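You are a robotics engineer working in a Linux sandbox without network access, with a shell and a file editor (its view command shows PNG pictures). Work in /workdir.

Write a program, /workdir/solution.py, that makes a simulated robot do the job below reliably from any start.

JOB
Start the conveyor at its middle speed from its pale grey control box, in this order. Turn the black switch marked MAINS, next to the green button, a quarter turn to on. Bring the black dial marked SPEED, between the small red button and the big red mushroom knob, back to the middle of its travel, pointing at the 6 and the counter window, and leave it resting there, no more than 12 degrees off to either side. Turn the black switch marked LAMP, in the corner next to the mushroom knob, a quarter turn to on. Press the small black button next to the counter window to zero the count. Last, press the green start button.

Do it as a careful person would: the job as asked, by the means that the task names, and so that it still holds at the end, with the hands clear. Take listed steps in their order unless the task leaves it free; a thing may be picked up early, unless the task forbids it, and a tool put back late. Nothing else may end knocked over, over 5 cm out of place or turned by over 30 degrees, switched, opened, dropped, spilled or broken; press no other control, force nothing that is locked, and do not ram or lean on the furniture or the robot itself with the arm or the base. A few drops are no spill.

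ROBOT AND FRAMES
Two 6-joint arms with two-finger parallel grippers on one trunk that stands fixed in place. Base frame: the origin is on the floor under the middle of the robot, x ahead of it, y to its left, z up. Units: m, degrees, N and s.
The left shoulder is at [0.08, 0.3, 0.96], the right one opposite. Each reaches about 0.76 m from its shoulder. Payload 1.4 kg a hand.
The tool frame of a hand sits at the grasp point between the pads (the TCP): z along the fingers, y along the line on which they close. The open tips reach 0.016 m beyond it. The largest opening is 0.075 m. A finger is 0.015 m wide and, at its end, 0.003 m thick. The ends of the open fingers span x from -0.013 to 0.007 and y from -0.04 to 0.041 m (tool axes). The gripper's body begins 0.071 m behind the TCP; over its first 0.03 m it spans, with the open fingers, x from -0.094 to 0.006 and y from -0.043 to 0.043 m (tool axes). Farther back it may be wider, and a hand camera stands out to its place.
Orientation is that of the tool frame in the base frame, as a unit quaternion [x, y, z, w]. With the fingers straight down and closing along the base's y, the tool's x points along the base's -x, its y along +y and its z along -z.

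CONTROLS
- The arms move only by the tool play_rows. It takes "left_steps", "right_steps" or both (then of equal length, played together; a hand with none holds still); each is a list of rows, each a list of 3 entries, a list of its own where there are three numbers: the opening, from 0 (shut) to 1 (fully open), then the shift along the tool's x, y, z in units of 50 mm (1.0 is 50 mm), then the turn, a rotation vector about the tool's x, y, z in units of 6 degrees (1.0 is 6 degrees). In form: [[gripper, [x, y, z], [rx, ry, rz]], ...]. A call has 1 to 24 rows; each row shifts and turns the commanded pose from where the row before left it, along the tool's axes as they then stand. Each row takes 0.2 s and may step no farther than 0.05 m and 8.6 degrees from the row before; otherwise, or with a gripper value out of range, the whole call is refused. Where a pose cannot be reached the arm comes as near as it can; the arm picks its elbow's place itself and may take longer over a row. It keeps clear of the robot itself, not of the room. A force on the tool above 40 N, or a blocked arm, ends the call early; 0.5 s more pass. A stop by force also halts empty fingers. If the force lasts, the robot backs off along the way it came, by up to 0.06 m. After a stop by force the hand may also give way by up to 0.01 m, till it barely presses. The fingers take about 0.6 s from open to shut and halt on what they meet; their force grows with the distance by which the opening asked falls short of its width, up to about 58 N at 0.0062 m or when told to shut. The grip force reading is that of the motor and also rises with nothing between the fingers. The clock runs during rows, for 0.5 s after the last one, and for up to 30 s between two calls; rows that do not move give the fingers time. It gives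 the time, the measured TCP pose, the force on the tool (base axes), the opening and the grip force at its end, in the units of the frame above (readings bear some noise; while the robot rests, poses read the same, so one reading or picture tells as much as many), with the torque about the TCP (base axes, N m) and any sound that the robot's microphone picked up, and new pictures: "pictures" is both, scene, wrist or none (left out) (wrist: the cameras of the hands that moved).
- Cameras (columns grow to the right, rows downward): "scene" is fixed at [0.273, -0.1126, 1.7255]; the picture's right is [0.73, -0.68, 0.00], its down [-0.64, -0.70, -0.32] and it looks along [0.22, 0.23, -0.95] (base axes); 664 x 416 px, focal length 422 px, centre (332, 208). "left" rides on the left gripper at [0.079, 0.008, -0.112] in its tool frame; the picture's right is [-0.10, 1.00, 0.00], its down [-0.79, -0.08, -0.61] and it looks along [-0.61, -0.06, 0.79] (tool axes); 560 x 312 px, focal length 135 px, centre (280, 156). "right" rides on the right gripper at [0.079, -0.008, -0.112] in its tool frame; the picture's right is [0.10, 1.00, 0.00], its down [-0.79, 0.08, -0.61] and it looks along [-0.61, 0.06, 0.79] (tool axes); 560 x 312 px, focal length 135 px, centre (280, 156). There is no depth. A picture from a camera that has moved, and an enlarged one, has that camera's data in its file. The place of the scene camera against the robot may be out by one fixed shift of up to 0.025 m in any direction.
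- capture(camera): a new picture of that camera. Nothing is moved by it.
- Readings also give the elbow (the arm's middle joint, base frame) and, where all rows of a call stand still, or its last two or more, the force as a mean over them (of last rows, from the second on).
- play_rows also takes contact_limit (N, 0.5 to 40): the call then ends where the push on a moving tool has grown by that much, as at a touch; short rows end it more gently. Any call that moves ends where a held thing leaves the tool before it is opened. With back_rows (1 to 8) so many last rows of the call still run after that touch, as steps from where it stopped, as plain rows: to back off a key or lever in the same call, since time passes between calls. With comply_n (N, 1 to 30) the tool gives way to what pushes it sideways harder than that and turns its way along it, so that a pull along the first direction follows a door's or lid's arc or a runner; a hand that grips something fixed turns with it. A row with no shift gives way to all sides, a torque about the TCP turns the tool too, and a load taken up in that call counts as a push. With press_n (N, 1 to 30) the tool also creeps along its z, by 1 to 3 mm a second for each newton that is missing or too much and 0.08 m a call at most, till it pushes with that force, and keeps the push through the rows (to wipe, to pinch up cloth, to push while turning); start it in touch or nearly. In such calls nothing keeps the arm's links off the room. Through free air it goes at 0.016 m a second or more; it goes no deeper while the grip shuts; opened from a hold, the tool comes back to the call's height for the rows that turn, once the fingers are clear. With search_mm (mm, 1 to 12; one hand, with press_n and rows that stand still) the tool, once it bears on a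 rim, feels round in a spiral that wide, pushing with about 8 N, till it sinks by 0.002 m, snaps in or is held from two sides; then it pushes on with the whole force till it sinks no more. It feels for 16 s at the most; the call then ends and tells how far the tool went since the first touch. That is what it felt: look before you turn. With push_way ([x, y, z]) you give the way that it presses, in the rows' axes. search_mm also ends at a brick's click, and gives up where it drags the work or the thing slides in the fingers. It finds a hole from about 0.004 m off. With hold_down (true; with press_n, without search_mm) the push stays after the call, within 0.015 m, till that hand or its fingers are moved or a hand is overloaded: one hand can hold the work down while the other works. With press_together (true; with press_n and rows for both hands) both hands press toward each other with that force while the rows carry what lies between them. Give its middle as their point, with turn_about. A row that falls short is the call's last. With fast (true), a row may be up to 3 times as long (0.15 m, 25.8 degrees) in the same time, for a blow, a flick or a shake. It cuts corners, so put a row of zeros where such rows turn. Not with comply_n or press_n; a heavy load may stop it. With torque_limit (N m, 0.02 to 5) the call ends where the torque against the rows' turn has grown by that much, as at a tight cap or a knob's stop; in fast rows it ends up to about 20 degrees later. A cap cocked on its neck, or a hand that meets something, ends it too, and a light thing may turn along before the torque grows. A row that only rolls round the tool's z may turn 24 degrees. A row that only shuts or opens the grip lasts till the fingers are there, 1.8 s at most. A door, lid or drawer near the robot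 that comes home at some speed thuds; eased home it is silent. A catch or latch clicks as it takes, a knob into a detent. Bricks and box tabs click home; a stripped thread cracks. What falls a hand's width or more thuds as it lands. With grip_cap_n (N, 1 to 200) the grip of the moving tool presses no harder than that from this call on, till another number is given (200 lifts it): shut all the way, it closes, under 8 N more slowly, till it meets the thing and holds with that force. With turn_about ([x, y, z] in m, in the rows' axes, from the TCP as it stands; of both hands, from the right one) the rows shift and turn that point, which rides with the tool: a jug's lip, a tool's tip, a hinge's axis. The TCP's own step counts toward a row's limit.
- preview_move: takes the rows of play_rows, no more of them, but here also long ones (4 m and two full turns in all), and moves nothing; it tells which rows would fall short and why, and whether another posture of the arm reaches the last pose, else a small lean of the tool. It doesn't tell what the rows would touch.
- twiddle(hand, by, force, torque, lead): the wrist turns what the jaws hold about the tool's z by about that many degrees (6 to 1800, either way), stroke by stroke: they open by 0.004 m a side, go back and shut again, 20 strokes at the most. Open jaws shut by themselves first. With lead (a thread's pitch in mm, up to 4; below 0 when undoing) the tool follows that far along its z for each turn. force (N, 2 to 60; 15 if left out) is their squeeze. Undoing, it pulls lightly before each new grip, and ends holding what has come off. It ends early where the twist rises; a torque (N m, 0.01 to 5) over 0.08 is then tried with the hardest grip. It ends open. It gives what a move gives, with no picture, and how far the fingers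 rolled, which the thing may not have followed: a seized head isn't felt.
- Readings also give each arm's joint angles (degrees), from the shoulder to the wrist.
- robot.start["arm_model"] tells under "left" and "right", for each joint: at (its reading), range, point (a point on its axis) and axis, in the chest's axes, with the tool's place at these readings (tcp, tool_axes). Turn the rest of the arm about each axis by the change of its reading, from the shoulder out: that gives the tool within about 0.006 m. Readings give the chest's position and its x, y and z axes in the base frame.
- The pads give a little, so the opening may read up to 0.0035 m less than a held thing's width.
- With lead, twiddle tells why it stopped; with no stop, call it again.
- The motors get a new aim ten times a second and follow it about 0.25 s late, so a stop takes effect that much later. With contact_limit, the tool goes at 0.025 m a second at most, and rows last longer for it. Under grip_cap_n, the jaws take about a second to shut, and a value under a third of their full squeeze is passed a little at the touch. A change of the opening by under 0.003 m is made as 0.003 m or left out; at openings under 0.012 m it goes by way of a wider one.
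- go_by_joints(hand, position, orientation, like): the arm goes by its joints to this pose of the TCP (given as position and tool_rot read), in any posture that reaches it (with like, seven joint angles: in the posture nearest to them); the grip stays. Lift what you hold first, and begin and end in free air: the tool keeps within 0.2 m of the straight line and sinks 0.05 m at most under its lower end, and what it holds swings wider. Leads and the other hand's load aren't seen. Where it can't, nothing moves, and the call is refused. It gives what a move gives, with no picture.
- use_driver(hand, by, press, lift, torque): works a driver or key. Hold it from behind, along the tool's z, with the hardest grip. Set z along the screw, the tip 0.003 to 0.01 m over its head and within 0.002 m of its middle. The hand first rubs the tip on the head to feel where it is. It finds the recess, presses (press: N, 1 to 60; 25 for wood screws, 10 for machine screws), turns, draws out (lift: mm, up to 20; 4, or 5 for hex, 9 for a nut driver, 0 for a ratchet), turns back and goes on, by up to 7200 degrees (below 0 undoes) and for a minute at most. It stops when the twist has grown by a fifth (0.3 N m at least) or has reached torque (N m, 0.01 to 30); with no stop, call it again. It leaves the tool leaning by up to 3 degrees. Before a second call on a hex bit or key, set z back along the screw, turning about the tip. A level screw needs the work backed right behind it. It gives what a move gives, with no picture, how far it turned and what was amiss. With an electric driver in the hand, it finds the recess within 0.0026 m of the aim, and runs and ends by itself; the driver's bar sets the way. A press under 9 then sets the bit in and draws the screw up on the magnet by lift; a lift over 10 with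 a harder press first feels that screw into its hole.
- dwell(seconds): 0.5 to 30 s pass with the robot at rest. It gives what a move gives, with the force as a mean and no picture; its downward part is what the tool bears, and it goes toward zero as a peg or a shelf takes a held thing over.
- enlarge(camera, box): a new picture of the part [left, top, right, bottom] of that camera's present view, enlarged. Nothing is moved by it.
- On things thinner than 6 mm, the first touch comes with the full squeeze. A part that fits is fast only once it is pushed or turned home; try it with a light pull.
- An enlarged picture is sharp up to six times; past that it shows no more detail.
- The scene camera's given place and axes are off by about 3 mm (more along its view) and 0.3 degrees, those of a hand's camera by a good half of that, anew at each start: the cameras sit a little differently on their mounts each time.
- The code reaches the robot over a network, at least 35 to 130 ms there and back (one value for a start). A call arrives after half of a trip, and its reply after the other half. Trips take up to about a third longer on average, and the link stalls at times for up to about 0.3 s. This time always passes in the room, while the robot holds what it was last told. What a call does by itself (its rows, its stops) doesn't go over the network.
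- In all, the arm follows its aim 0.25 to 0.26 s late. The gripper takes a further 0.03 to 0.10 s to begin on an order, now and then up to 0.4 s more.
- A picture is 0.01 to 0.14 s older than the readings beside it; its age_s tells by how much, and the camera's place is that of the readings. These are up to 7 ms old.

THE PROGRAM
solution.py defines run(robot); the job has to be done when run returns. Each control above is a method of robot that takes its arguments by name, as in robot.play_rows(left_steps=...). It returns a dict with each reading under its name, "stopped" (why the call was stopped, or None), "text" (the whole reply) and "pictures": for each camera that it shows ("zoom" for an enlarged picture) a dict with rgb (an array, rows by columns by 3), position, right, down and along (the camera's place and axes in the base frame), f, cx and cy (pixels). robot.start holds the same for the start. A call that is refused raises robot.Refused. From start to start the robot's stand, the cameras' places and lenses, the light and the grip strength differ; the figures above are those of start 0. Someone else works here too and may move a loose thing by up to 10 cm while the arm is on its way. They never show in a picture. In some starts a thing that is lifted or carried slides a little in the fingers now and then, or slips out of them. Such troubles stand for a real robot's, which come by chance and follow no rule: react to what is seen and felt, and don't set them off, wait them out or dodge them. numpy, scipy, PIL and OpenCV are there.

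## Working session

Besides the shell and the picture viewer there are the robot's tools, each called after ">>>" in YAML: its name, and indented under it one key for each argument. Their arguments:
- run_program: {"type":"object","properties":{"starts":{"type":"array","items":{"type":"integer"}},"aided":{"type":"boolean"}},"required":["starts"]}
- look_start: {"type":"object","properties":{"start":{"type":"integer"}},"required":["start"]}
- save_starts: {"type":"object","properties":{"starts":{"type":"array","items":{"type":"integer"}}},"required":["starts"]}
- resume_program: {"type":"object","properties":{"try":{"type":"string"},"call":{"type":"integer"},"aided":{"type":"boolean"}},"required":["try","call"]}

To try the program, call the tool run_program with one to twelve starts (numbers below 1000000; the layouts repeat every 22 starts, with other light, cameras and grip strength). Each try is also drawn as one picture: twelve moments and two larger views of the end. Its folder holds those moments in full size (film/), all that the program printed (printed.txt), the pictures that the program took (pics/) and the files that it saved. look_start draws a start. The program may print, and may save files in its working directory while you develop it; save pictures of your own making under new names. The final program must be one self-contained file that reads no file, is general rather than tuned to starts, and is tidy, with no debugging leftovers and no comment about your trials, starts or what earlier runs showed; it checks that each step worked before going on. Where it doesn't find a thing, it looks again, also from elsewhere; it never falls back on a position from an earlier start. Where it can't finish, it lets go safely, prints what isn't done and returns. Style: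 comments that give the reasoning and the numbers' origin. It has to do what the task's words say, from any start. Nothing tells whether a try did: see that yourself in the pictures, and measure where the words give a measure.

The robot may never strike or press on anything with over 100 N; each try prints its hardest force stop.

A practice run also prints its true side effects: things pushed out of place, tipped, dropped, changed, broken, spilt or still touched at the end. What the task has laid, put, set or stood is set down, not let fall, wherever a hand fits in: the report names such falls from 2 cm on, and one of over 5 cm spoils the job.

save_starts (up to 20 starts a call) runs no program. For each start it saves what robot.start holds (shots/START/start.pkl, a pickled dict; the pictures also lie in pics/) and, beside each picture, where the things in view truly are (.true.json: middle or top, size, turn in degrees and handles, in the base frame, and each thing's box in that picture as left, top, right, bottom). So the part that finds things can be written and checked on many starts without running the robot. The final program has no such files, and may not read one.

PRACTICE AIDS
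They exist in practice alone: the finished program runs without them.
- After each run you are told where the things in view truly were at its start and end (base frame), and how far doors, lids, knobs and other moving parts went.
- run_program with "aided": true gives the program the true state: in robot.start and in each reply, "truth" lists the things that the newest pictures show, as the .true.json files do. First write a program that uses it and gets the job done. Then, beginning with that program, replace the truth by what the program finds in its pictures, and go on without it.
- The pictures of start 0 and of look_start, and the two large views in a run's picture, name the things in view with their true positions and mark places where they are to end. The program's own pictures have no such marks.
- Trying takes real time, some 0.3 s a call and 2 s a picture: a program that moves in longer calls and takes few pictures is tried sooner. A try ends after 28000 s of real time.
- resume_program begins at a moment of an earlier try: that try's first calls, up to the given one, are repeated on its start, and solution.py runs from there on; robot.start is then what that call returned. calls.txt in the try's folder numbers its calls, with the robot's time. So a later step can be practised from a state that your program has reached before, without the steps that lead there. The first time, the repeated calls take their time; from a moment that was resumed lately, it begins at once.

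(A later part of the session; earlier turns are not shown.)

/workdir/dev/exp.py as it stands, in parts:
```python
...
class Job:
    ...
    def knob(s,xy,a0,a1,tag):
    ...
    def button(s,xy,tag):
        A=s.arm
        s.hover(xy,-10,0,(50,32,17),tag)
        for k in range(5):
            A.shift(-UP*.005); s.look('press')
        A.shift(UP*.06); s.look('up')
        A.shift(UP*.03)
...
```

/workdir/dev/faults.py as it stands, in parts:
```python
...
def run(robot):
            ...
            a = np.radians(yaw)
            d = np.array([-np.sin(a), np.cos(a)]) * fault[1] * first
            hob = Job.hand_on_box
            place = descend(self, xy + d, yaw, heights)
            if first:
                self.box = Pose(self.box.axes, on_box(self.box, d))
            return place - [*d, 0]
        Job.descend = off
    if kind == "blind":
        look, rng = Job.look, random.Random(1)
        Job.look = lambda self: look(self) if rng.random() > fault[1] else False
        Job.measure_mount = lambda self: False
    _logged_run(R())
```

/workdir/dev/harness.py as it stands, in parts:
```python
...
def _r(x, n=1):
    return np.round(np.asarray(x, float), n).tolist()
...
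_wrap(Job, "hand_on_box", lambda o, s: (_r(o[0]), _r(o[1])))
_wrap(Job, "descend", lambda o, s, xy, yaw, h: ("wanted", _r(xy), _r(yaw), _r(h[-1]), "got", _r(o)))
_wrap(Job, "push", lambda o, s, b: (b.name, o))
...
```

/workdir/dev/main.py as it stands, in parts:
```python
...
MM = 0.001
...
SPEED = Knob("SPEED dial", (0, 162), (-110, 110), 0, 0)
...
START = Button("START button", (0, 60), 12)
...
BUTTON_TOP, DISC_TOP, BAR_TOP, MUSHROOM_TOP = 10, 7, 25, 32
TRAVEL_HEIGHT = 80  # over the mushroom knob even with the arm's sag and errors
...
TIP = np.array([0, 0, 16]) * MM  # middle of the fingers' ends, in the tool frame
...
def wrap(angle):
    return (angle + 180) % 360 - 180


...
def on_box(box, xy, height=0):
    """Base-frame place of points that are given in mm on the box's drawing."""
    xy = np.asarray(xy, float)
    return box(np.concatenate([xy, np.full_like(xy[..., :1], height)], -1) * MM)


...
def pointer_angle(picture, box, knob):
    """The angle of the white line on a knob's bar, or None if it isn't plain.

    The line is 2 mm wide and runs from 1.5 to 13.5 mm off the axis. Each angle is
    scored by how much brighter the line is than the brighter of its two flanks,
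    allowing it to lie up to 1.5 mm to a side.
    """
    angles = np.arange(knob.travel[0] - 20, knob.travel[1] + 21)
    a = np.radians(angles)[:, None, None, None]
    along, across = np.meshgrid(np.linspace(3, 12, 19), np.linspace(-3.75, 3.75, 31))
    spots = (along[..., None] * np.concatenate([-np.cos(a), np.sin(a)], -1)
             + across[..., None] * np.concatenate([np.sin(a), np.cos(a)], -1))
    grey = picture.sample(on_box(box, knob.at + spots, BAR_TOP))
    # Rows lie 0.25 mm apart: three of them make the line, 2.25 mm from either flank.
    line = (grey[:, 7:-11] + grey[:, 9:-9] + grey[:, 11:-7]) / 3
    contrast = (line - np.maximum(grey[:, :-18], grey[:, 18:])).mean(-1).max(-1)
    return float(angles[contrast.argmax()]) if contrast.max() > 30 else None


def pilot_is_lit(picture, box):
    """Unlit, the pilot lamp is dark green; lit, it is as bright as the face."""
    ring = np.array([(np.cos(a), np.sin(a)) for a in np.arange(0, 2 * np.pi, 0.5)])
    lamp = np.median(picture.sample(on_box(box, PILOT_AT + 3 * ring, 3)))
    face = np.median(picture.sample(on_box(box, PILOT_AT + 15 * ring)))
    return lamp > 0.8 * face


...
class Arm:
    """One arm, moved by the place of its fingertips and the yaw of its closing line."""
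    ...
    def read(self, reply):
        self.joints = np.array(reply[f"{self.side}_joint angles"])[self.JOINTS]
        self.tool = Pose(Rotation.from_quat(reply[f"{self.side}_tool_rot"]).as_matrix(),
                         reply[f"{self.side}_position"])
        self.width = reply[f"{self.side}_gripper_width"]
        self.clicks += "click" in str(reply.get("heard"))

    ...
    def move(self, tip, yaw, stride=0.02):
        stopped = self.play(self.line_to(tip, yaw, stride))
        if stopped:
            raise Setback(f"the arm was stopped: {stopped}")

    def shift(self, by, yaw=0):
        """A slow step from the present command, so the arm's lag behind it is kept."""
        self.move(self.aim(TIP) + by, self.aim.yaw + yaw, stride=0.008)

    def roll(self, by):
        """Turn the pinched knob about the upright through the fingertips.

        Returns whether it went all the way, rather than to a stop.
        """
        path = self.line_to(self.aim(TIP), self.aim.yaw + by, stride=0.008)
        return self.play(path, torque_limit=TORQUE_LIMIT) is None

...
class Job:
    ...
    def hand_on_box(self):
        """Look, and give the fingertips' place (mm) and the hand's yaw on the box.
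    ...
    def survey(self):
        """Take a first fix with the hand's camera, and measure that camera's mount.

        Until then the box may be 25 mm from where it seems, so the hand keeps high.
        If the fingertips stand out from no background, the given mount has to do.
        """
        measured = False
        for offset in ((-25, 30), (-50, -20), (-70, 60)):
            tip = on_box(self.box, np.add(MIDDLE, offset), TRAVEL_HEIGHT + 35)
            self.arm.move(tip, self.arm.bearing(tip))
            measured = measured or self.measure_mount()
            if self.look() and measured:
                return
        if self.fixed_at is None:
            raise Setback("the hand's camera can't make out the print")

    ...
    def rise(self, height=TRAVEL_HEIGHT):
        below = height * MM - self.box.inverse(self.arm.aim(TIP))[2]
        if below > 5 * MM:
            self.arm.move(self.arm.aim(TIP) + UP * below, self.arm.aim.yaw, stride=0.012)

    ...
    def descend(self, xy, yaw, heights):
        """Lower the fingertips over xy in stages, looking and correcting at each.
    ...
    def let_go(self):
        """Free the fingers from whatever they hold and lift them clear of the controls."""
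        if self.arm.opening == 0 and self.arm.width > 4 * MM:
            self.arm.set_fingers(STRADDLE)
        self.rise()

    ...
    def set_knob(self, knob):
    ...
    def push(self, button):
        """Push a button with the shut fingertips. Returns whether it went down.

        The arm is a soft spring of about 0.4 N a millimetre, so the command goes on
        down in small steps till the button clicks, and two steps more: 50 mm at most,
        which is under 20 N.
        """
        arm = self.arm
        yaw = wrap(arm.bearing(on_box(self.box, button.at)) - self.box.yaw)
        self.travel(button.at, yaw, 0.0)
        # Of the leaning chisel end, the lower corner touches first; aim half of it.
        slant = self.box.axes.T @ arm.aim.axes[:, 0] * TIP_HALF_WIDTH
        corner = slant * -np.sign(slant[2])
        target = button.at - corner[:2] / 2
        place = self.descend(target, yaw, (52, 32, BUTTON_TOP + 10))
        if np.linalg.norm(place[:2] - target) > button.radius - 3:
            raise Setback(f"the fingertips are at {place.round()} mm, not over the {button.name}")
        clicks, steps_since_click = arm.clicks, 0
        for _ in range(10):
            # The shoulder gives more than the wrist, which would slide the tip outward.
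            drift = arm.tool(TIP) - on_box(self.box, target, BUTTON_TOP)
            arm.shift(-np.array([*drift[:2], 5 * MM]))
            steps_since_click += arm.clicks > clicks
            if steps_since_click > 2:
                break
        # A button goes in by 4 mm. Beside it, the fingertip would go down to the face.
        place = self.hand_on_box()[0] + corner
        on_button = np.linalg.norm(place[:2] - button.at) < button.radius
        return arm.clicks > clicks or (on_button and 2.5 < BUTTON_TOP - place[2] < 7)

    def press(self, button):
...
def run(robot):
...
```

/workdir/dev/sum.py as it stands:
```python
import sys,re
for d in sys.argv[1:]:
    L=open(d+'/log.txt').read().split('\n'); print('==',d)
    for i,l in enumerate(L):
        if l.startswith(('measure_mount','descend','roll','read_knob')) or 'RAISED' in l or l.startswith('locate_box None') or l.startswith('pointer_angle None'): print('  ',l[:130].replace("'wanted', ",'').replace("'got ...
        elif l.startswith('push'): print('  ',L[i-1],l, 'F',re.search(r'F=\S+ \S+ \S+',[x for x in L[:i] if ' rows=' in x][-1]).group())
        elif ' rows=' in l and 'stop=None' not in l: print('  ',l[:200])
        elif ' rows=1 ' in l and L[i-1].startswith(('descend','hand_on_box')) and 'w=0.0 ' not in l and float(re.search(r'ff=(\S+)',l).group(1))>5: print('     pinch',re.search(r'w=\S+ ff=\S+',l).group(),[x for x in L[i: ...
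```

View /workdir/view/b.png

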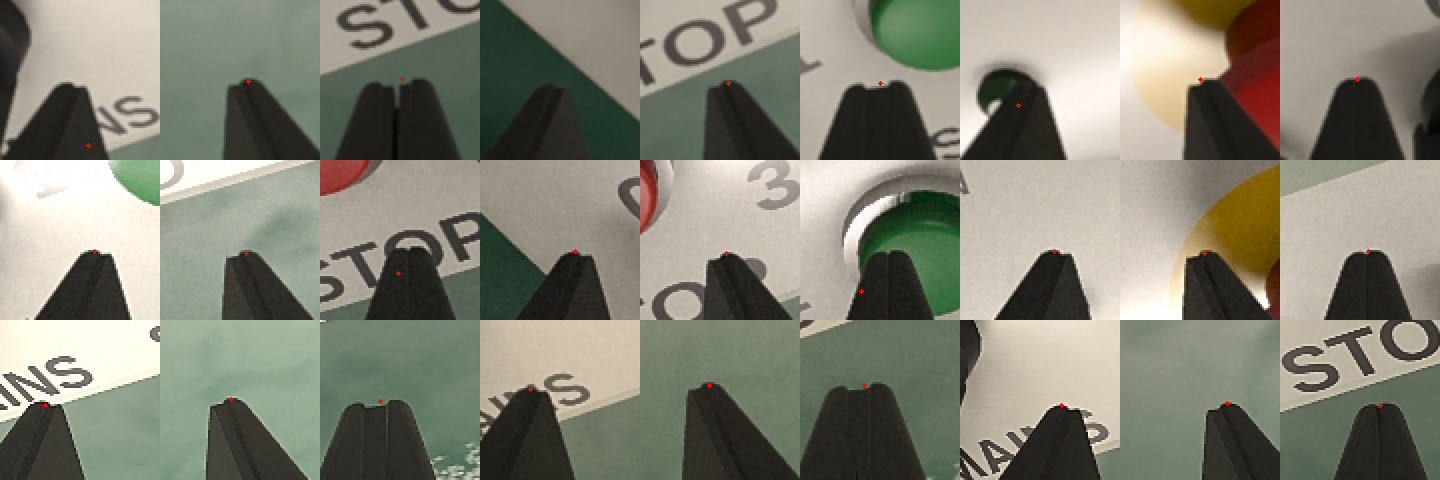

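View /workdir/view/a.png

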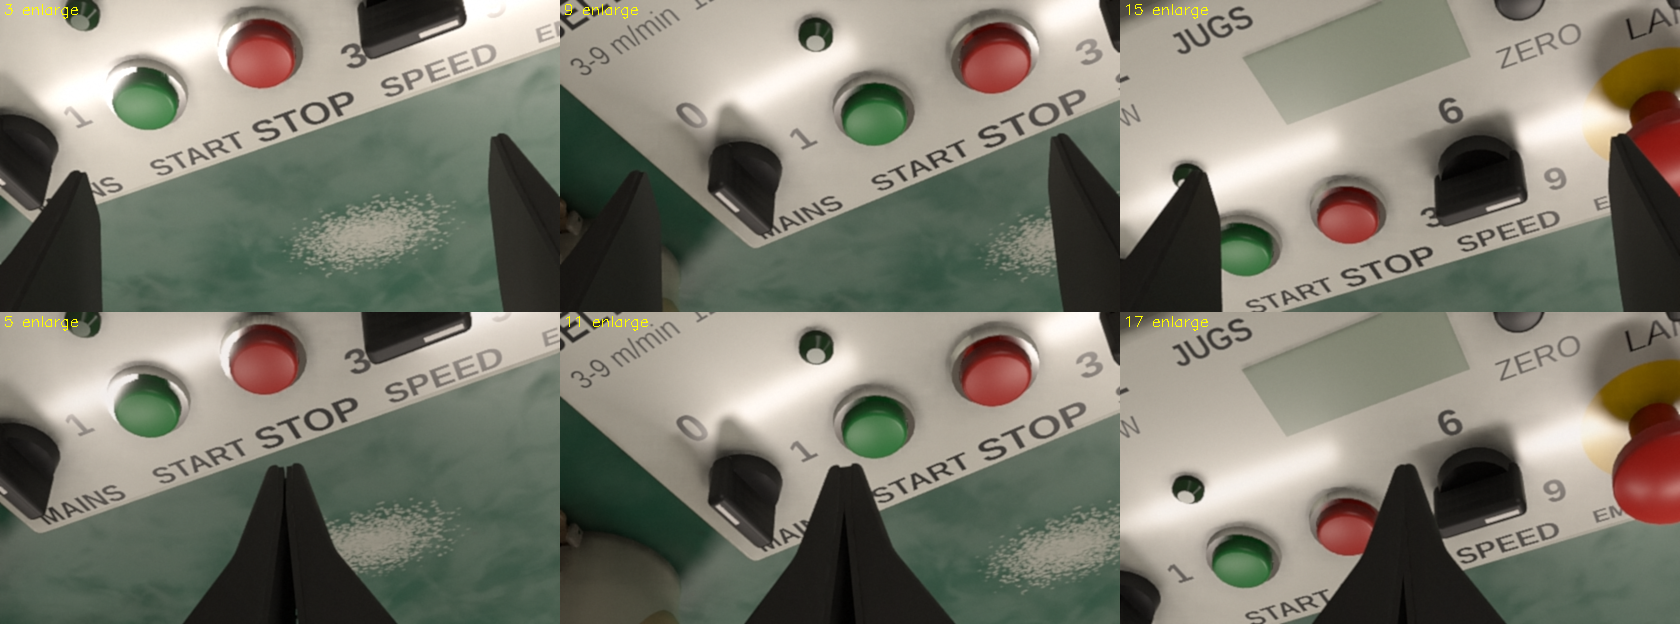

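```bash
cd /workdir && python - <<'EOF'
s=open('dev/main.py').read()
def rep(a,b):
    global s
    assert s.count(a)==1,(s.count(a),a)
    s=s.replace(a,b)
rep("for offset in ((-25, 30), (-50, -20), (-70, 60)):","for offset in ((-10, 40), (15, 70), (-50, 0)):")
rep('''        Until then the box may be 25 mm from where it seems, so the hand keeps high.
        If the fingertips stand out from no background, the given mount has to do.
''','''        Until then the box may be 25 mm from where it seems, so the hand keeps high.
        Each stand puts another background behind the fingertips, the plain bench
        first. If they stand out from none, the given mount has to do.
''')
rep('''        The arm is a soft spring of about 0.4 N a millimetre, so the command goes on
        down in small steps till the button clicks, and two steps more: 50 mm at most,
        which is under 20 N.
''','''        The arm is a soft spring of about 0.4 N a millimetre, so the command goes on
        down in 5 mm steps till the button clicks, and four steps more to take it to
        the end of its travel: 55 mm at most, which is under 20 N.
''')
rep("for _ in range(10):\n            # The shoulder","for _ in range(11):\n            # The shoulder")
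rep("if steps_since_click > 2:","if steps_since_click > 4:")
open('dev/main.py','w').write(s)
EOF
sed -n '/^# -* the job/,$p' dev/main.py
```

```text
# ------------------------------------------------------------------ the job
class Job:
    TRIES = 4

    def __init__(self, robot):
        self.robot = robot
        self.arms = [Arm(robot, "left"), Arm(robot, "right")]
        self.box = None        # the box's pose, as it seems from the hand's latest fix
        self.fixed_at = None   # the tool's pose at that fix
        self.picture = None    # the hand camera's latest picture
        self.mount_error = np.zeros(3)

    # Looking
    def enlarge(self, camera, window):
        reply = self.robot.enlarge(camera=camera, box=window)
        self.arm.clicks += "click" in str(reply.get("heard"))
        picture = Picture(reply["pictures"]["zoom"])
        if camera == self.arm.side:
            picture.pose.origin = picture.pose.origin - self.arm.tool.axes @ self.mount_error
        return picture

    def close_up(self, points):
        """An enlarged picture of these points from the working hand's camera."""
        whole = Picture(self.robot.start["pictures"][self.arm.side])
        whole.pose = self.arm.tool @ self.arm.rest.inverse @ whole.pose
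        return self.enlarge(self.arm.side, whole.window(points))

    def look(self):
        """Fix the hand's place against the box. Returns whether that worked."""
        width, height = Picture(self.robot.start["pictures"][self.arm.side]).size
        # The hand itself fills the picture's lower third; its far sides show the room.
        window = [int(v) for v in (0.2 * width, 0.03 * height, 0.8 * width, 0.635 * height)]
        self.picture = self.enlarge(self.arm.side, window)
        for prior in [self.box] + guess_boxes(self.picture):
            box = locate_box(self.picture, prior, self.arm.tool(TIP))
            if box is not None:
                self.box, self.fixed_at = box, self.arm.tool
                return True
        return False

    def hand_on_box(self):
        """Look, and give the fingertips' place (mm) and the hand's yaw on the box.

        The readings' error changes only with posture, so where the fingers hide the
        print, a fix from nearly the same posture still serves.
        """
        if not self.look():
            since = self.fixed_at.inverse @ self.arm.tool
            if since.angle > 20 or np.linalg.norm(since.origin) > 0.1:
                raise Setback("the hand's camera can't make out the print")
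        hand = self.box.inverse @ self.arm.tool
        return hand(TIP) / MM, hand.yaw

    def spot_box(self, shots):
        """The box's pose from any of these cameras' pictures, or None."""
        for camera, shot in shots.items():
            whole = Picture(shot)
            for guess in guess_boxes(whole):
                picture = self.enlarge(camera, whole.window(on_box(guess, CORNERS)))
                box = locate_box(picture, guess, on_box(guess, MIDDLE))
                if box is not None:
                    return box
        return None

    def find_box(self):
        """Find the box and take the arm whose shoulder is nearer to it.

        If no camera shows it at first, the left hand rises and turns on the spot,
        which gives its camera new views and uncovers others for the scene camera.
        """
        self.box = self.spot_box(self.robot.start["pictures"])
        for back, yaw in ((0, -45), (0.08, 0), (0.08, -90), (0.08, 45)):
            if self.box is None:
                self.arm.move(self.arm.rest(TIP) + [-back, 0, 0.08], yaw)
                self.box = self.spot_box({name: self.robot.capture(camera=name)["pictures"][name]
                                          for name in ("scene", self.arm.side)})
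        if self.box is None:
            raise Setback("no camera shows the control box")
        middle = on_box(self.box, MIDDLE)
        self.arm = min(self.arms, key=lambda arm: np.linalg.norm(middle - arm.pivots[0]))

    def measure_mount(self):
        """Measure how far the hand's camera sits from its given place, by the fingertips.

        The two open tips and the shut pair are three known points; a picture of each
        state is the background for the other. Returns whether the three rays agree.
        """
        arm, corners, views = self.arm, [], []
        span = [TIP + np.array([x, y, 0]) * MM for x in (-20, 20) for y in (-50, 50)]
        for opening, sides in ((1.0, (-1, 1)), (0.0, (0,))):
            arm.set_fingers(opening)
            views.append((self.close_up(arm.tool(span)), arm.tool))
            corner = TIP_CORNER + (0, arm.width / 2, 0)
            corners.append([corner * (1, side, 1) for side in sides])
        rows, gaps = [], []
        for (picture, tool), (without, _), points in zip(views, views[::-1], corners):
            for corner in points:
                pixel = fingertip_pixel(picture, without, tool(corner))
                if pixel is None:
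                    return False
                way = picture.ray(pixel) @ tool.axes
                rows.append(np.eye(3) - np.outer(way, way))
                gaps.append(rows[-1] @ (tool.inverse(picture.pose.origin) - corner))
        rows, gaps = np.vstack(rows), np.concatenate(gaps)
        error = np.linalg.lstsq(rows, gaps, rcond=None)[0]
        # The mount is good to a few millimetres, so 10 would be a wrong measurement.
        if np.abs(rows @ error - gaps).max() > 0.7 * MM or np.linalg.norm(error) > 10 * MM:
            return False
        self.mount_error = error
        return True

    def survey(self):
        """Take a first fix with the hand's camera, and measure that camera's mount.

        Until then the box may be 25 mm from where it seems, so the hand keeps high.
        Each stand puts another background behind the fingertips, the plain bench
        first. If they stand out from none, the given mount has to do.
        """
        measured = False
        for offset in ((-10, 40), (15, 70), (-50, 0)):
            tip = on_box(self.box, np.add(MIDDLE, offset), TRAVEL_HEIGHT + 35)
            self.arm.move(tip, self.arm.bearing(tip))
            measured = measured or self.measure_mount()
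            if self.look() and measured:
                return
        if self.fixed_at is None:
            raise Setback("the hand's camera can't make out the print")

    # Getting about
    def rise(self, height=TRAVEL_HEIGHT):
        below = height * MM - self.box.inverse(self.arm.aim(TIP))[2]
        if below > 5 * MM:
            self.arm.move(self.arm.aim(TIP) + UP * below, self.arm.aim.yaw, stride=0.012)

    def travel(self, xy, yaw, opening):
        """Go over a point of the face; yaw is counted from the box's."""
        self.rise()
        self.arm.opening = opening
        self.arm.move(on_box(self.box, xy, TRAVEL_HEIGHT), self.box.yaw + yaw)

    def descend(self, xy, yaw, heights):
        """Lower the fingertips over xy in stages, looking and correcting at each.

        Friction lets the shoulder trail its command by about 8 mm, whichever way it
        last went. Going only downward keeps that lag the same, so each step comes
        out as asked. The last stage is begun only when the hand is within 3 mm.
        """
        arm = self.arm
        arm.move(on_box(self.box, xy, heights[0] - 8), self.box.yaw + yaw)
        place, yaw_now = self.hand_on_box()
        for height in heights[1:-1] + (heights[-2] - 2, heights[-2] - 4):
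            arm.shift(on_box(self.box, xy, height) - arm.tool(TIP), wrap(yaw - yaw_now))
            place, yaw_now = self.hand_on_box()
            if np.linalg.norm(place[:2] - xy) < 3:
                break
        arm.shift(on_box(self.box, xy, heights[-1]) - arm.tool(TIP), wrap(yaw - yaw_now))
        return self.hand_on_box()[0]

    def let_go(self):
        """Free the fingers from whatever they hold and lift them clear of the controls."""
        if self.arm.opening == 0 and self.arm.width > 4 * MM:
            self.arm.set_fingers(STRADDLE)
        self.rise()

    # Knobs
    def stroke(self, knob, angle, goal):
        """The hand's yaws on the box at the start and end of a turn from angle to goal.

        A bar can be pinched either way round; the way that lets the wrist do most of
        the turn is taken, and whatever is left waits for another stroke.
        """
        middle = wrap(self.arm.bearing(on_box(self.box, knob.at)) - self.box.yaw)
        low, high = middle - Arm.ROLL_RANGE, middle + Arm.ROLL_RANGE
        strokes = [(flip - angle, float(np.clip(flip - goal, low, high)))
                   for flip in (0, 180, -180, 360, -360) if low <= flip - angle <= high]
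        return max(strokes, key=lambda yaws: round(abs(yaws[1] - yaws[0])))

    def read_knob(self, knob, expected):
        """Read a knob's angle, looking along its bar if it stands as expected.

        The hand stands a quarter of the way to the middle of the face, which brings
        plenty of print into view. Failing that, it looks from other sides.
        """
        stand = knob.at + 0.25 * np.subtract(MIDDLE, knob.at)
        around = knob.at + 25 * np.array([(-1, -1), (-1, 1), (1, -1), (1, 1)])
        for view in (expected, 45, 10, 80):
            self.travel(stand, self.stroke(knob, view, view)[0], STRADDLE)
            if self.look():
                picture = self.close_up(on_box(self.box, around, BAR_TOP))
                angle = pointer_angle(picture, self.box, knob)
                if angle is not None:
                    return angle
        raise Setback(f"the pointer of the {knob.name} can't be made out")

    def twist(self, knob, angle):
        """Pinch the knob's bar, which stands at angle, and roll it toward its goal."""
        arm = self.arm
        first, last = self.stroke(knob, angle, knob.goal + knob.overturn)
        self.travel(knob.at, first, STRADDLE)
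        # The pads meet the bar 5 mm behind their tips. A lean across them lowers one
        # finger, which has to pass over the disc.
        _, across, along = (self.box.axes.T @ arm.aim.axes).T
        target = knob.at + 5 * along[:2]
        height = DISC_TOP + 5 + 10 * abs(across[2])
        place = self.descend(target, first, (58, 42, height))
        if abs(place[2] - height) > 2.5:
            arm.shift(UP * (height - place[2]) * MM)
            place = self.hand_on_box()[0]
        if place[2] > BAR_TOP - 4 or np.linalg.norm(place[:2] - target) > 7:
            raise Setback(f"the fingertips are at {place.round()} mm, not astride the {knob.name}")
        arm.set_fingers(0.0)
        # The 9 mm bar reads up to 3.5 mm less in soft pads, and more in leaning ones.
        if not 5 * MM < arm.width < 20 * MM:
            raise Setback(f"the fingers shut to {arm.width / MM:.0f} mm on the {knob.name}")
        # The bar follows the pads, so the hand's true yaw tells what is left to turn.
        went_through = arm.roll(wrap(last - self.hand_on_box()[1]))
        if went_through and not knob.overturn:
            left = wrap(last - self.hand_on_box()[1])
            if abs(left) > 1.5:
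                arm.roll(left)

    def set_knob(self, knob):
        angle, trouble = self.read_knob(knob, 45), None  # 45: between off and on
        for _ in range(self.TRIES):
            if abs(angle - knob.goal) <= TOLERANCE:
                break
            try:
                self.twist(knob, angle)
            except Setback as setback:
                trouble = setback
            self.let_go()
            angle = self.read_knob(knob, knob.goal)
        if abs(angle - knob.goal) > TOLERANCE:
            raise Setback(f"the {knob.name} reads {angle:.0f} degrees, not {knob.goal}"
                          + (f" ({trouble})" if trouble else ""))
        return f"reads {angle:.0f} degrees"

    # Buttons
    def push(self, button):
        """Push a button with the shut fingertips. Returns whether it went down.

        The arm is a soft spring of about 0.4 N a millimetre, so the command goes on
        down in 5 mm steps till the button clicks, and four steps more to take it to
        the end of its travel: 55 mm at most, which is under 20 N.
        """
        arm = self.arm
        yaw = wrap(arm.bearing(on_box(self.box, button.at)) - self.box.yaw)
        self.travel(button.at, yaw, 0.0)
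        # Of the leaning chisel end, the lower corner touches first; aim half of it.
        slant = self.box.axes.T @ arm.aim.axes[:, 0] * TIP_HALF_WIDTH
        corner = slant * -np.sign(slant[2])
        target = button.at - corner[:2] / 2
        place = self.descend(target, yaw, (52, 32, BUTTON_TOP + 10))
        if np.linalg.norm(place[:2] - target) > button.radius - 3:
            raise Setback(f"the fingertips are at {place.round()} mm, not over the {button.name}")
        clicks, steps_since_click = arm.clicks, 0
        for _ in range(11):
            # The shoulder gives more than the wrist, which would slide the tip outward.
            drift = arm.tool(TIP) - on_box(self.box, target, BUTTON_TOP)
            arm.shift(-np.array([*drift[:2], 5 * MM]))
            steps_since_click += arm.clicks > clicks
            if steps_since_click > 4:
                break
        # A button goes in by 4 mm. Beside it, the fingertip would go down to the face.
        place = self.hand_on_box()[0] + corner
        on_button = np.linalg.norm(place[:2] - button.at) < button.radius
        return arm.clicks > clicks or (on_button and 2.5 < BUTTON_TOP - place[2] < 7)

    def press(self, button):
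        for _ in range(self.TRIES):
            try:
                done = self.push(button)
                trouble = f"the {button.name} neither clicked nor went down"
            except Setback as setback:
                done, trouble = False, setback
            self.let_go()
            if button is START and self.look():
                done = pilot_is_lit(self.picture, self.box)
                trouble = "the pilot lamp stays dark"
            if done:
                return "pressed"
        raise Setback(trouble)

    def withdraw(self):
        """Let go, and bring the hands back to where they began."""
        if self.fixed_at is not None:
            self.let_go()
        for arm in self.arms:
            if np.any(arm.command != arm.rest_joints):
                home = arm.rest(TIP)
                arm.opening = 1.0
                arm.move(home + UP * max(0, arm.aim(TIP)[2] - home[2]), arm.rest.yaw)


def run(robot):
    job = Job(robot)
    steps = [(job.set_knob, MAINS), (job.set_knob, SPEED), (job.set_knob, LAMP),
             (job.press, ZERO), (job.press, START)]
    try:
        job.find_box()
        job.survey()
        while steps:
            action, control = steps[0]
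            print(f"{control.name}: {action(control)}")
            steps.pop(0)
    except (Setback, robot.Refused) as problem:
        print(f"Stopped, as {problem}. Not done: {', '.join(c.name for _, c in steps)}.")
    try:
        job.withdraw()
    except (Setback, robot.Refused) as problem:
        print(f"The hand is not back at its resting place, as {problem}.")
```

```bash
cd /workdir && python - <<'EOF'
s=open('dev/main.py').read()
def rep(a,b):
    global s
    assert s.count(a)==1,(s.count(a),a)
    s=s.replace(a,b)
a=s.index('    def descend('); b=s.index('    def let_go(')
s=s[:a]+'''    def descend(self, xy, yaw, hover, height):
        """Centre the fingertips over xy at hover, then lower them to height.

        Friction lets the shoulder trail its command by about 8 mm, whichever way it
        last went. Correcting only while going down keeps that lag the same, so each
        step comes out as asked. Returns where the fingertips are in the end.
        """
        arm = self.arm
        arm.move(on_box(self.box, xy, hover + 10), self.box.yaw + yaw)
        place, yaw_now = self.hand_on_box()
        for level in (hover, hover - 2, hover - 4):
            arm.shift(on_box(self.box, xy, level) - arm.tool(TIP), wrap(yaw - yaw_now))
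            place, yaw_now = self.hand_on_box()
            if np.linalg.norm(place[:2] - xy) < 3:  # the joints stick by about as much
                break
        arm.shift(on_box(self.box, xy, height) - arm.tool(TIP), wrap(yaw - yaw_now))
        return self.hand_on_box()[0]

'''+s[b:]
rep("place = self.descend(target, first, (58, 42, height))","place = self.descend(target, first, BAR_TOP + 17, height)")
rep("place = self.descend(target, yaw, (52, 32, BUTTON_TOP + 10))","place = self.descend(target, yaw, BUTTON_TOP + 22, BUTTON_TOP + 10)")
rep('''    def rise(self, height=TRAVEL_HEIGHT):
        below = height * MM - self.box''','''    def rise(self):
        """Lift the fingertips straight up to the height for travelling."""
        below = TRAVEL_HEIGHT * MM - self.box''')
rep('''        if place[2] > BAR_TOP - 4 or np.linalg.norm(place[:2] - target) > 7:
''','''        # A finger that has landed on the bar stays high, or is pushed aside.
        if place[2] > BAR_TOP - 4 or np.linalg.norm(place[:2] - target) > 7:
''')
rep('''            left = wrap(last - self.hand_on_box()[1])
            if abs(left) > 1.5:
                arm.roll(left)
''','''            short = wrap(last - self.hand_on_box()[1])
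            if abs(short) > 1.5:  # less is lost in the wrist's friction
                arm.roll(short)
''')
rep('''    def set_knob(self, knob):
''','''    def set_knob(self, knob):
        """Turn a knob till its pointer, read with the fingers clear, shows the goal."""
''')
rep('''    def press(self, button):
''','''    def press(self, button):
        """Push a button till it has worked; for START, the pilot lamp has the last word."""
''')
rep('''def run(robot):
''','''def run(robot):
    """Do the steps in their order; one that fails leaves the later ones undone."""
''')
rep('''    return float(angles[contrast.argmax()]) if contrast.max() > 30 else None
''','''    # White on black gives 100 grey levels and more, a gleam on the bar's edge some 30.
    return float(angles[contrast.argmax()]) if contrast.max() > 50 else None
''')
rep('''    """Unlit, the pilot lamp is dark green; lit, it is as bright as the face."""''','''    """Unlit, the pilot lamp is half as bright as the face around it; lit, as bright."""''')
rep("return lamp > 0.8 * face","return lamp > 0.75 * face")
rep('''        # Of the leaning chisel end, the lower corner touches first; aim half of it.
''','''        # The leaning chisel end touches with its lower corner first, so the point
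        # halfway to that corner is aimed at the button.
''')
rep('''    # Looking
''','''    # Looking

''') if False else None
open('dev/main.py','w').write(s)
h=open('dev/harness.py').read()
h=h.replace('lambda o, s, xy, yaw, h: ("wanted", _r(xy), _r(yaw), _r(h[-1]),','lambda o, s, xy, yaw, hv, h: ("wanted", _r(xy), _r(yaw), _r(h),')
open('dev/harness.py','w').write(h)
f=open('dev/faults.py').read()
f=f.replace('''    if kind == "blind":''','''    if kind == "dial":
        sk = Job.set_knob
        def there_and_back(self, knob):
            if knob is SPEED:
                print("first to", fault[1], sk(self, knob._replace(goal=fault[1])))
            return sk(self, knob)
        Job.set_knob = there_and_back
    if kind == "nobox":
        globals()["guess_boxes"] = lambda picture: []
    if kind == "jam":
        Arm.roll = lambda self, by: False
    if kind == "blind":''')
open('dev/faults.py','w').write(f)
EOF
awk 'length>100{print FILENAME": "FNR": "length}' dev/main.py
cat dev/main.py dev/harness.py dev/faults.py > solution.py; cat >> solution.py <<'EOF'
_FAULTS = {18: ("dial", -95), 19: ("nobox",), 20: ("jam",), 32: ("shift", (-14, -14, 14))}
EOF
python -c "import solution"
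```

```text
(no output)
```

>>> run_program:
  starts: [18,19,20,32,4]

```text
start 18: the program ran to its end; ended at 171 s after 140 calls; force stops 0; side effects: none; picture: runs/013_start18/film.png
truly, at the start (base frame, m): mains switch middle [0.612, -0.027, 0.805], turned to 0.0 degrees (shut 0.0, open 90.0); speed dial middle [0.612, 0.135, 0.805], turned to 90.0 degrees (shut -110.0, open 110.0); lamp switch middle [0.546, 0.215, 0.805], turned to 0.0 degrees (shut 0.0, open 90.0); zero button middle [0.549, 0.171, 0.8], slid to -0.0 (shut 0.0, open 0.004); start button middle [0.612, 0.033, 0.8], slid to -0.0 (shut 0.0, open 0.004); emergency stop knob middle [0.614, 0.201, 0.819], slid to 0.0 (shut 0.0, open 0.008); baseless vacuum jug middle [0.628, -0.428, 0.841], turned 150.0 degrees; based vacuum jug middle [0.671, -0.204, 0.841], turned 165.0 degrees; stop button middle [0.612, 0.081, 0.8], slid to -0.0 (shut 0.0, open 0.004); jug base middle [0.695, -0.21, 0.96], turned 165.0 degrees; jug lid middle [0.647, -0.439, 0.729], turned to 0.0 degrees (shut 0.0, open 70.0); jug lid middle [0.692, -0.209, 0.729], turned to 0.0 degrees (shut 0.0, open 70.0)
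truly, at the end (base frame, m): mains switch middle [0.612, -0.027, 0.805], turned to 90.0 degrees (shut 0.0, open 90.0); speed dial middle [0.612, 0.135, 0.805], turned to -0.6 degrees (shut -110.0, open 110.0); lamp switch middle [0.546, 0.215, 0.805], turned to 90.0 degrees (shut 0.0, open 90.0); zero button middle [0.549, 0.171, 0.8], slid to -0.0 (shut 0.0, open 0.004); start button middle [0.612, 0.033, 0.8], slid to -0.0 (shut 0.0, open 0.004); emergency stop knob middle [0.614, 0.201, 0.819], slid to 0.0 (shut 0.0, open 0.008); baseless vacuum jug middle [0.628, -0.428, 0.841], turned 150.0 degrees; based vacuum jug middle [0.671, -0.204, 0.841], turned 165.0 degrees; stop button middle [0.612, 0.081, 0.8], slid to -0.0 (shut 0.0, open 0.004); jug base middle [0.695, -0.21, 0.96], turned 165.0 degrees; jug lid middle [0.647, -0.439, 0.729], turned to 0.0 degrees (shut 0.0, open 70.0); jug lid middle [0.692, -0.209, 0.729], turned to 0.0 degrees (shut 0.0, open 70.0)
truly, parts that move: mains switch turns from 0 (shut) to 90 (open) degrees: 0 at the start, 0 to 90 on the way, 90 at the end; speed dial turns from -110 (shut) to 110 (open) degrees: 90 at the start, -90.3 to 90 on the way, -0.6 at the end; lamp switch turns from 0 (shut) to 90 (open) degrees: 0 at the start, 0 to 90 on the way, 90 at the end; zero button slides from 0 (shut) to 4 (open) mm: -0 at the start, -0 to 4 on the way, -0 at the end; start button slides from 0 (shut) to 4 (open) mm: -0 at the start, -0 to 4 on the way, -0 at the end; emergency stop knob slides from 0 (shut) to 8 (open) mm: 0 at the start, 0 to 0 on the way, 0 at the end; stop button slides from 0 (shut) to 4 (open) mm: -0 at the start, -0 to -0 on the way, -0 at the end; jug lid turns from 0 (shut) to 70 (open) degrees: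 0 at the start, 0 to 0 on the way, 0 at the end
start 18 fault ('dial', -95)
MAINS switch: reads 90 degrees
first to -95 reads -90 degrees
SPEED dial: reads 0 degrees
LAMP switch: reads 90 degrees
ZERO button: pressed
START button: pressed
cpu 7.6 calls 140

start 19: the program ran to its end; ended at 22 s after 14 calls; force stops 0; side effects: none; picture: runs/013_start19/film.png
truly, at the start (base frame, m): mains switch middle [0.612, -0.027, 0.805], turned to 0.0 degrees (shut 0.0, open 90.0); speed dial middle [0.612, 0.135, 0.805], turned to 90.0 degrees (shut -110.0, open 110.0); lamp switch middle [0.546, 0.215, 0.805], turned to 0.0 degrees (shut 0.0, open 90.0); zero button middle [0.549, 0.171, 0.8], slid to -0.0 (shut 0.0, open 0.004); start button middle [0.612, 0.033, 0.8], slid to -0.0 (shut 0.0, open 0.004); emergency stop knob middle [0.614, 0.201, 0.819], slid to 0.0 (shut 0.0, open 0.008); baseless vacuum jug middle [0.628, -0.428, 0.841], turned 150.0 degrees; based vacuum jug middle [0.671, -0.204, 0.841], turned 165.0 degrees; stop button middle [0.612, 0.081, 0.8], slid to -0.0 (shut 0.0, open 0.004); jug base middle [0.695, -0.21, 0.96], turned 165.0 degrees; jug lid middle [0.647, -0.439, 0.729], turned to 0.0 degrees (shut 0.0, open 70.0); jug lid middle [0.692, -0.209, 0.729], turned to 0.0 degrees (shut 0.0, open 70.0)
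truly, at the end (base frame, m): mains switch middle [0.612, -0.027, 0.805], turned to 0.0 degrees (shut 0.0, open 90.0); speed dial middle [0.612, 0.135, 0.805], turned to 90.0 degrees (shut -110.0, open 110.0); lamp switch middle [0.546, 0.215, 0.805], turned to 0.0 degrees (shut 0.0, open 90.0); zero button middle [0.549, 0.171, 0.8], slid to -0.0 (shut 0.0, open 0.004); start button middle [0.612, 0.033, 0.8], slid to -0.0 (shut 0.0, open 0.004); emergency stop knob middle [0.614, 0.201, 0.819], slid to 0.0 (shut 0.0, open 0.008); baseless vacuum jug middle [0.628, -0.428, 0.841], turned 150.0 degrees; based vacuum jug middle [0.671, -0.204, 0.841], turned 165.0 degrees; jug base middle [0.695, -0.21, 0.96], turned 165.0 degrees; jug lid middle [0.692, -0.209, 0.729], turned to 0.0 degrees (shut 0.0, open 70.0); stop button middle [0.612, 0.081, 0.8], slid to -0.0 (shut 0.0, open 0.004)
truly, parts that move: mains switch turns from 0 (shut) to 90 (open) degrees: 0 at the start, 0 to 0 on the way, 0 at the end; speed dial turns from -110 (shut) to 110 (open) degrees: 90 at the start, 90 to 90 on the way, 90 at the end; lamp switch turns from 0 (shut) to 90 (open) degrees: 0 at the start, 0 to 0 on the way, 0 at the end; zero button slides from 0 (shut) to 4 (open) mm: -0 at the start, -0 to -0 on the way, -0 at the end; start button slides from 0 (shut) to 4 (open) mm: -0 at the start, -0 to -0 on the way, -0 at the end; emergency stop knob slides from 0 (shut) to 8 (open) mm: 0 at the start, 0 to 0 on the way, 0 at the end; stop button slides from 0 (shut) to 4 (open) mm: -0 at the start, -0 to -0 on the way, -0 at the end; jug lid turns from 0 (shut) to 70 (open) degrees: 0 at the start, 0 to 0 on the way, 0 at the end
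start 19 fault ('nobox',)
Stopped, as no camera shows the control box. Not done: MAINS switch, SPEED dial, LAMP switch, ZERO button, START button.
cpu 0.5 calls 14

start 20: the program ran to its end; ended at 97 s after 70 calls; force stops 0; side effects: none; picture: runs/013_start20/film.png
truly, at the start (base frame, m): mains switch middle [0.612, -0.027, 0.805], turned to 0.0 degrees (shut 0.0, open 90.0); speed dial middle [0.612, 0.135, 0.805], turned to 90.0 degrees (shut -110.0, open 110.0); lamp switch middle [0.546, 0.215, 0.805], turned to 0.0 degrees (shut 0.0, open 90.0); zero button middle [0.549, 0.171, 0.8], slid to -0.0 (shut 0.0, open 0.004); start button middle [0.612, 0.033, 0.8], slid to -0.0 (shut 0.0, open 0.004); emergency stop knob middle [0.614, 0.201, 0.819], slid to 0.0 (shut 0.0, open 0.008); baseless vacuum jug middle [0.628, -0.428, 0.841], turned 150.0 degrees; based vacuum jug middle [0.671, -0.204, 0.841], turned 165.0 degrees; stop button middle [0.612, 0.081, 0.8], slid to -0.0 (shut 0.0, open 0.004); jug base middle [0.695, -0.21, 0.96], turned 165.0 degrees; jug lid middle [0.647, -0.439, 0.729], turned to 0.0 degrees (shut 0.0, open 70.0); jug lid middle [0.692, -0.209, 0.729], turned to 0.0 degrees (shut 0.0, open 70.0)
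truly, at the end (base frame, m): mains switch middle [0.612, -0.027, 0.805], turned to -0.0 degrees (shut 0.0, open 90.0); speed dial middle [0.612, 0.135, 0.805], turned to 90.0 degrees (shut -110.0, open 110.0); lamp switch middle [0.546, 0.215, 0.805], turned to 0.0 degrees (shut 0.0, open 90.0); zero button middle [0.549, 0.171, 0.8], slid to -0.0 (shut 0.0, open 0.004); start button middle [0.612, 0.033, 0.8], slid to -0.0 (shut 0.0, open 0.004); emergency stop knob middle [0.614, 0.201, 0.819], slid to 0.0 (shut 0.0, open 0.008); baseless vacuum jug middle [0.628, -0.428, 0.841], turned 150.0 degrees; based vacuum jug middle [0.671, -0.204, 0.841], turned 165.0 degrees; stop button middle [0.612, 0.081, 0.8], slid to -0.0 (shut 0.0, open 0.004); jug base middle [0.695, -0.21, 0.96], turned 165.0 degrees; jug lid middle [0.647, -0.439, 0.729], turned to 0.0 degrees (shut 0.0, open 70.0); jug lid middle [0.692, -0.209, 0.729], turned to 0.0 degrees (shut 0.0, open 70.0)
truly, parts that move: mains switch turns from 0 (shut) to 90 (open) degrees: 0 at the start, 0 to 1.4 on the way, -0 at the end; speed dial turns from -110 (shut) to 110 (open) degrees: 90 at the start, 90 to 90 on the way, 90 at the end; lamp switch turns from 0 (shut) to 90 (open) degrees: 0 at the start, 0 to 0 on the way, 0 at the end; zero button slides from 0 (shut) to 4 (open) mm: -0 at the start, -0 to -0 on the way, -0 at the end; start button slides from 0 (shut) to 4 (open) mm: -0 at the start, -0 to -0 on the way, -0 at the end; emergency stop knob slides from 0 (shut) to 8 (open) mm: 0 at the start, 0 to 0 on the way, 0 at the end; stop button slides from 0 (shut) to 4 (open) mm: -0 at the start, -0 to -0 on the way, -0 at the end; jug lid turns from 0 (shut) to 70 (open) degrees: 0 at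 the start, 0 to 0 on the way, 0 at the end
start 20 fault ('jam',)
Stopped, as the MAINS switch reads 0 degrees, not 90. Not done: MAINS switch, SPEED dial, LAMP switch, ZERO button, START button.
cpu 4.2 calls 70

start 32: the program ran to its end; ended at 116 s after 106 calls; force stops 0; side effects: none; picture: runs/013_start32/film.png
truly, at the start (base frame, m): mains switch middle [0.562, -0.027, 0.805], turned to 0.0 degrees (shut 0.0, open 90.0); speed dial middle [0.562, 0.135, 0.805], turned to 90.0 degrees (shut -110.0, open 110.0); lamp switch middle [0.496, 0.215, 0.805], turned to 0.0 degrees (shut 0.0, open 90.0); zero button middle [0.499, 0.171, 0.8], slid to -0.0 (shut 0.0, open 0.004); start button middle [0.562, 0.033, 0.8], slid to -0.0 (shut 0.0, open 0.004); emergency stop knob middle [0.564, 0.201, 0.819], slid to 0.0 (shut 0.0, open 0.008); baseless vacuum jug middle [0.578, -0.428, 0.841], turned 150.0 degrees; based vacuum jug middle [0.621, -0.204, 0.841], turned 165.0 degrees; jug base middle [0.645, -0.21, 0.96], turned 165.0 degrees; stop button middle [0.562, 0.081, 0.8], slid to -0.0 (shut 0.0, open 0.004); jug lid middle [0.597, -0.439, 0.729], turned to 0.0 degrees (shut 0.0, open 70.0); jug lid middle [0.642, -0.209, 0.729], turned to 0.0 degrees (shut 0.0, open 70.0)
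truly, at the end (base frame, m): mains switch middle [0.562, -0.027, 0.805], turned to 90.0 degrees (shut 0.0, open 90.0); speed dial middle [0.562, 0.135, 0.805], turned to 0.1 degrees (shut -110.0, open 110.0); lamp switch middle [0.496, 0.215, 0.805], turned to 90.0 degrees (shut 0.0, open 90.0); zero button middle [0.499, 0.171, 0.8], slid to -0.0 (shut 0.0, open 0.004); start button middle [0.562, 0.033, 0.8], slid to -0.0 (shut 0.0, open 0.004); emergency stop knob middle [0.564, 0.201, 0.819], slid to 0.0 (shut 0.0, open 0.008); baseless vacuum jug middle [0.578, -0.428, 0.841], turned 150.0 degrees; based vacuum jug middle [0.621, -0.204, 0.841], turned 165.0 degrees; jug base middle [0.645, -0.21, 0.96], turned 165.0 degrees; stop button middle [0.562, 0.081, 0.8], slid to -0.0 (shut 0.0, open 0.004); jug lid middle [0.597, -0.439, 0.729], turned to 0.0 degrees (shut 0.0, open 70.0); jug lid middle [0.642, -0.209, 0.729], turned to 0.0 degrees (shut 0.0, open 70.0)
truly, parts that move: mains switch turns from 0 (shut) to 90 (open) degrees: 0 at the start, 0 to 90 on the way, 90 at the end; speed dial turns from -110 (shut) to 110 (open) degrees: 90 at the start, 0.1 to 90 on the way, 0.1 at the end; lamp switch turns from 0 (shut) to 90 (open) degrees: 0 at the start, 0 to 90 on the way, 90 at the end; zero button slides from 0 (shut) to 4 (open) mm: -0 at the start, -0 to 4 on the way, -0 at the end; start button slides from 0 (shut) to 4 (open) mm: -0 at the start, -0 to 4 on the way, -0 at the end; emergency stop knob slides from 0 (shut) to 8 (open) mm: 0 at the start, 0 to 0 on the way, 0 at the end; stop button slides from 0 (shut) to 4 (open) mm: -0 at the start, -0 to -0 on the way, -0 at the end; jug lid turns from 0 (shut) to 70 (open) degrees: 0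 at the start, 0 to 0 on the way, 0 at the end
start 32 fault ('shift', (-14, -14, 14))
MAINS switch: reads 90 degrees
SPEED dial: reads -1 degrees
LAMP switch: reads 89 degrees
ZERO button: pressed
START button: pressed
cpu 5.6 calls 106

start 4: the program ran to its end; ended at 114 s after 105 calls; force stops 0; side effects: none; picture: runs/013_start4/film.png
truly, at the start (base frame, m): mains switch middle [0.562, -0.027, 0.805], turned to 0.0 degrees (shut 0.0, open 90.0); speed dial middle [0.562, 0.135, 0.805], turned to 90.0 degrees (shut -110.0, open 110.0); lamp switch middle [0.496, 0.215, 0.805], turned to 0.0 degrees (shut 0.0, open 90.0); zero button middle [0.499, 0.171, 0.8], slid to -0.0 (shut 0.0, open 0.004); start button middle [0.562, 0.033, 0.8], slid to -0.0 (shut 0.0, open 0.004); emergency stop knob middle [0.564, 0.201, 0.819], slid to 0.0 (shut 0.0, open 0.008); baseless vacuum jug middle [0.578, -0.428, 0.841], turned 150.0 degrees; based vacuum jug middle [0.621, -0.204, 0.841], turned 165.0 degrees; jug base middle [0.645, -0.21, 0.96], turned 165.0 degrees; jug lid middle [0.597, -0.439, 0.729], turned to 0.0 degrees (shut 0.0, open 70.0); stop button middle [0.562, 0.081, 0.8], slid to -0.0 (shut 0.0, open 0.004); jug lid middle [0.642, -0.209, 0.729], turned to 0.0 degrees (shut 0.0, open 70.0)
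truly, at the end (base frame, m): mains switch middle [0.562, -0.027, 0.805], turned to 90.0 degrees (shut 0.0, open 90.0); speed dial middle [0.562, 0.135, 0.805], turned to -0.1 degrees (shut -110.0, open 110.0); lamp switch middle [0.496, 0.215, 0.805], turned to 90.0 degrees (shut 0.0, open 90.0); zero button middle [0.499, 0.171, 0.8], slid to -0.0 (shut 0.0, open 0.004); start button middle [0.562, 0.033, 0.8], slid to -0.0 (shut 0.0, open 0.004); emergency stop knob middle [0.564, 0.201, 0.819], slid to 0.0 (shut 0.0, open 0.008); baseless vacuum jug middle [0.578, -0.428, 0.841], turned 150.0 degrees; based vacuum jug middle [0.621, -0.204, 0.841], turned 165.0 degrees; jug base middle [0.645, -0.21, 0.96], turned 165.0 degrees; stop button middle [0.562, 0.081, 0.8], slid to -0.0 (shut 0.0, open 0.004); jug lid middle [0.597, -0.439, 0.729], turned to 0.0 degrees (shut 0.0, open 70.0); jug lid middle [0.642, -0.209, 0.729], turned to 0.0 degrees (shut 0.0, open 70.0)
truly, parts that move: mains switch turns from 0 (shut) to 90 (open) degrees: 0 at the start, 0 to 90 on the way, 90 at the end; speed dial turns from -110 (shut) to 110 (open) degrees: 90 at the start, -0.1 to 90 on the way, -0.1 at the end; lamp switch turns from 0 (shut) to 90 (open) degrees: 0 at the start, 0 to 90 on the way, 90 at the end; zero button slides from 0 (shut) to 4 (open) mm: -0 at the start, -0 to 4 on the way, -0 at the end; start button slides from 0 (shut) to 4 (open) mm: -0 at the start, -0 to 4 on the way, -0 at the end; emergency stop knob slides from 0 (shut) to 8 (open) mm: 0 at the start, 0 to 0 on the way, 0 at the end; jug lid turns from 0 (shut) to 70 (open) degrees: 0 at the start, 0 to 0 on the way, 0 at the end; stop button slides from 0 (shut) to 4 (open) mm: -0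 at the start, -0 to -0 on the way, -0 at the end
start 4 fault None
MAINS switch: reads 91 degrees
SPEED dial: reads 0 degrees
LAMP switch: reads 91 degrees
ZERO button: pressed
START button: pressed
cpu 5.4 calls 105
```

```bash
cd /workdir && python dev/sum.py runs/013_start4 runs/013_start32 runs/013_start18 | grep -E "==|mount|RAISED|push" | cut -c1-130; cp dev/main.py solution.py && python -c "import solution" && grep -n -i -E "open\(|pickle|truth|debug|trial|start [0-9]|earlier|TODO" solution.py; wc solution.py
```

```text
== runs/013_start4
   measure_mount (True, [1.62, 0.17, -3.07])
   hand_on_box ([-61.1, 198.7, 6.2], -13.5) push ('ZERO button', True) F F=[-0.6, 0.4, 10.4]
   hand_on_box ([1.2, 60.5, 8.3], -25.6) push ('START button', True) F F=[-9.3, 4.8, 8.7]
== runs/013_start32
   measure_mount (True, [2.68, -0.78, 0.13])
   hand_on_box ([-60.7, 197.9, 6.2], -14.2) push ('ZERO button', True) F F=[-1.2, -0.6, 11.1]
   hand_on_box ([2.6, 59.4, 7.8], -26.4) push ('START button', True) F F=[-2.5, 1.5, 8.7]
== runs/013_start18
   measure_mount (True, [-0.15, 0.33, -1.27])
   hand_on_box ([-59.4, 198.2, 6.4], -15.7) push ('ZERO button', True) F F=[-9.2, 2.4, 7.2]
   hand_on_box ([1.6, 57.6, 8.8], -27.0) push ('START button', True) F F=[-12.8, 5.9, 8.2]
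  788  4937 38692 solution.py
```

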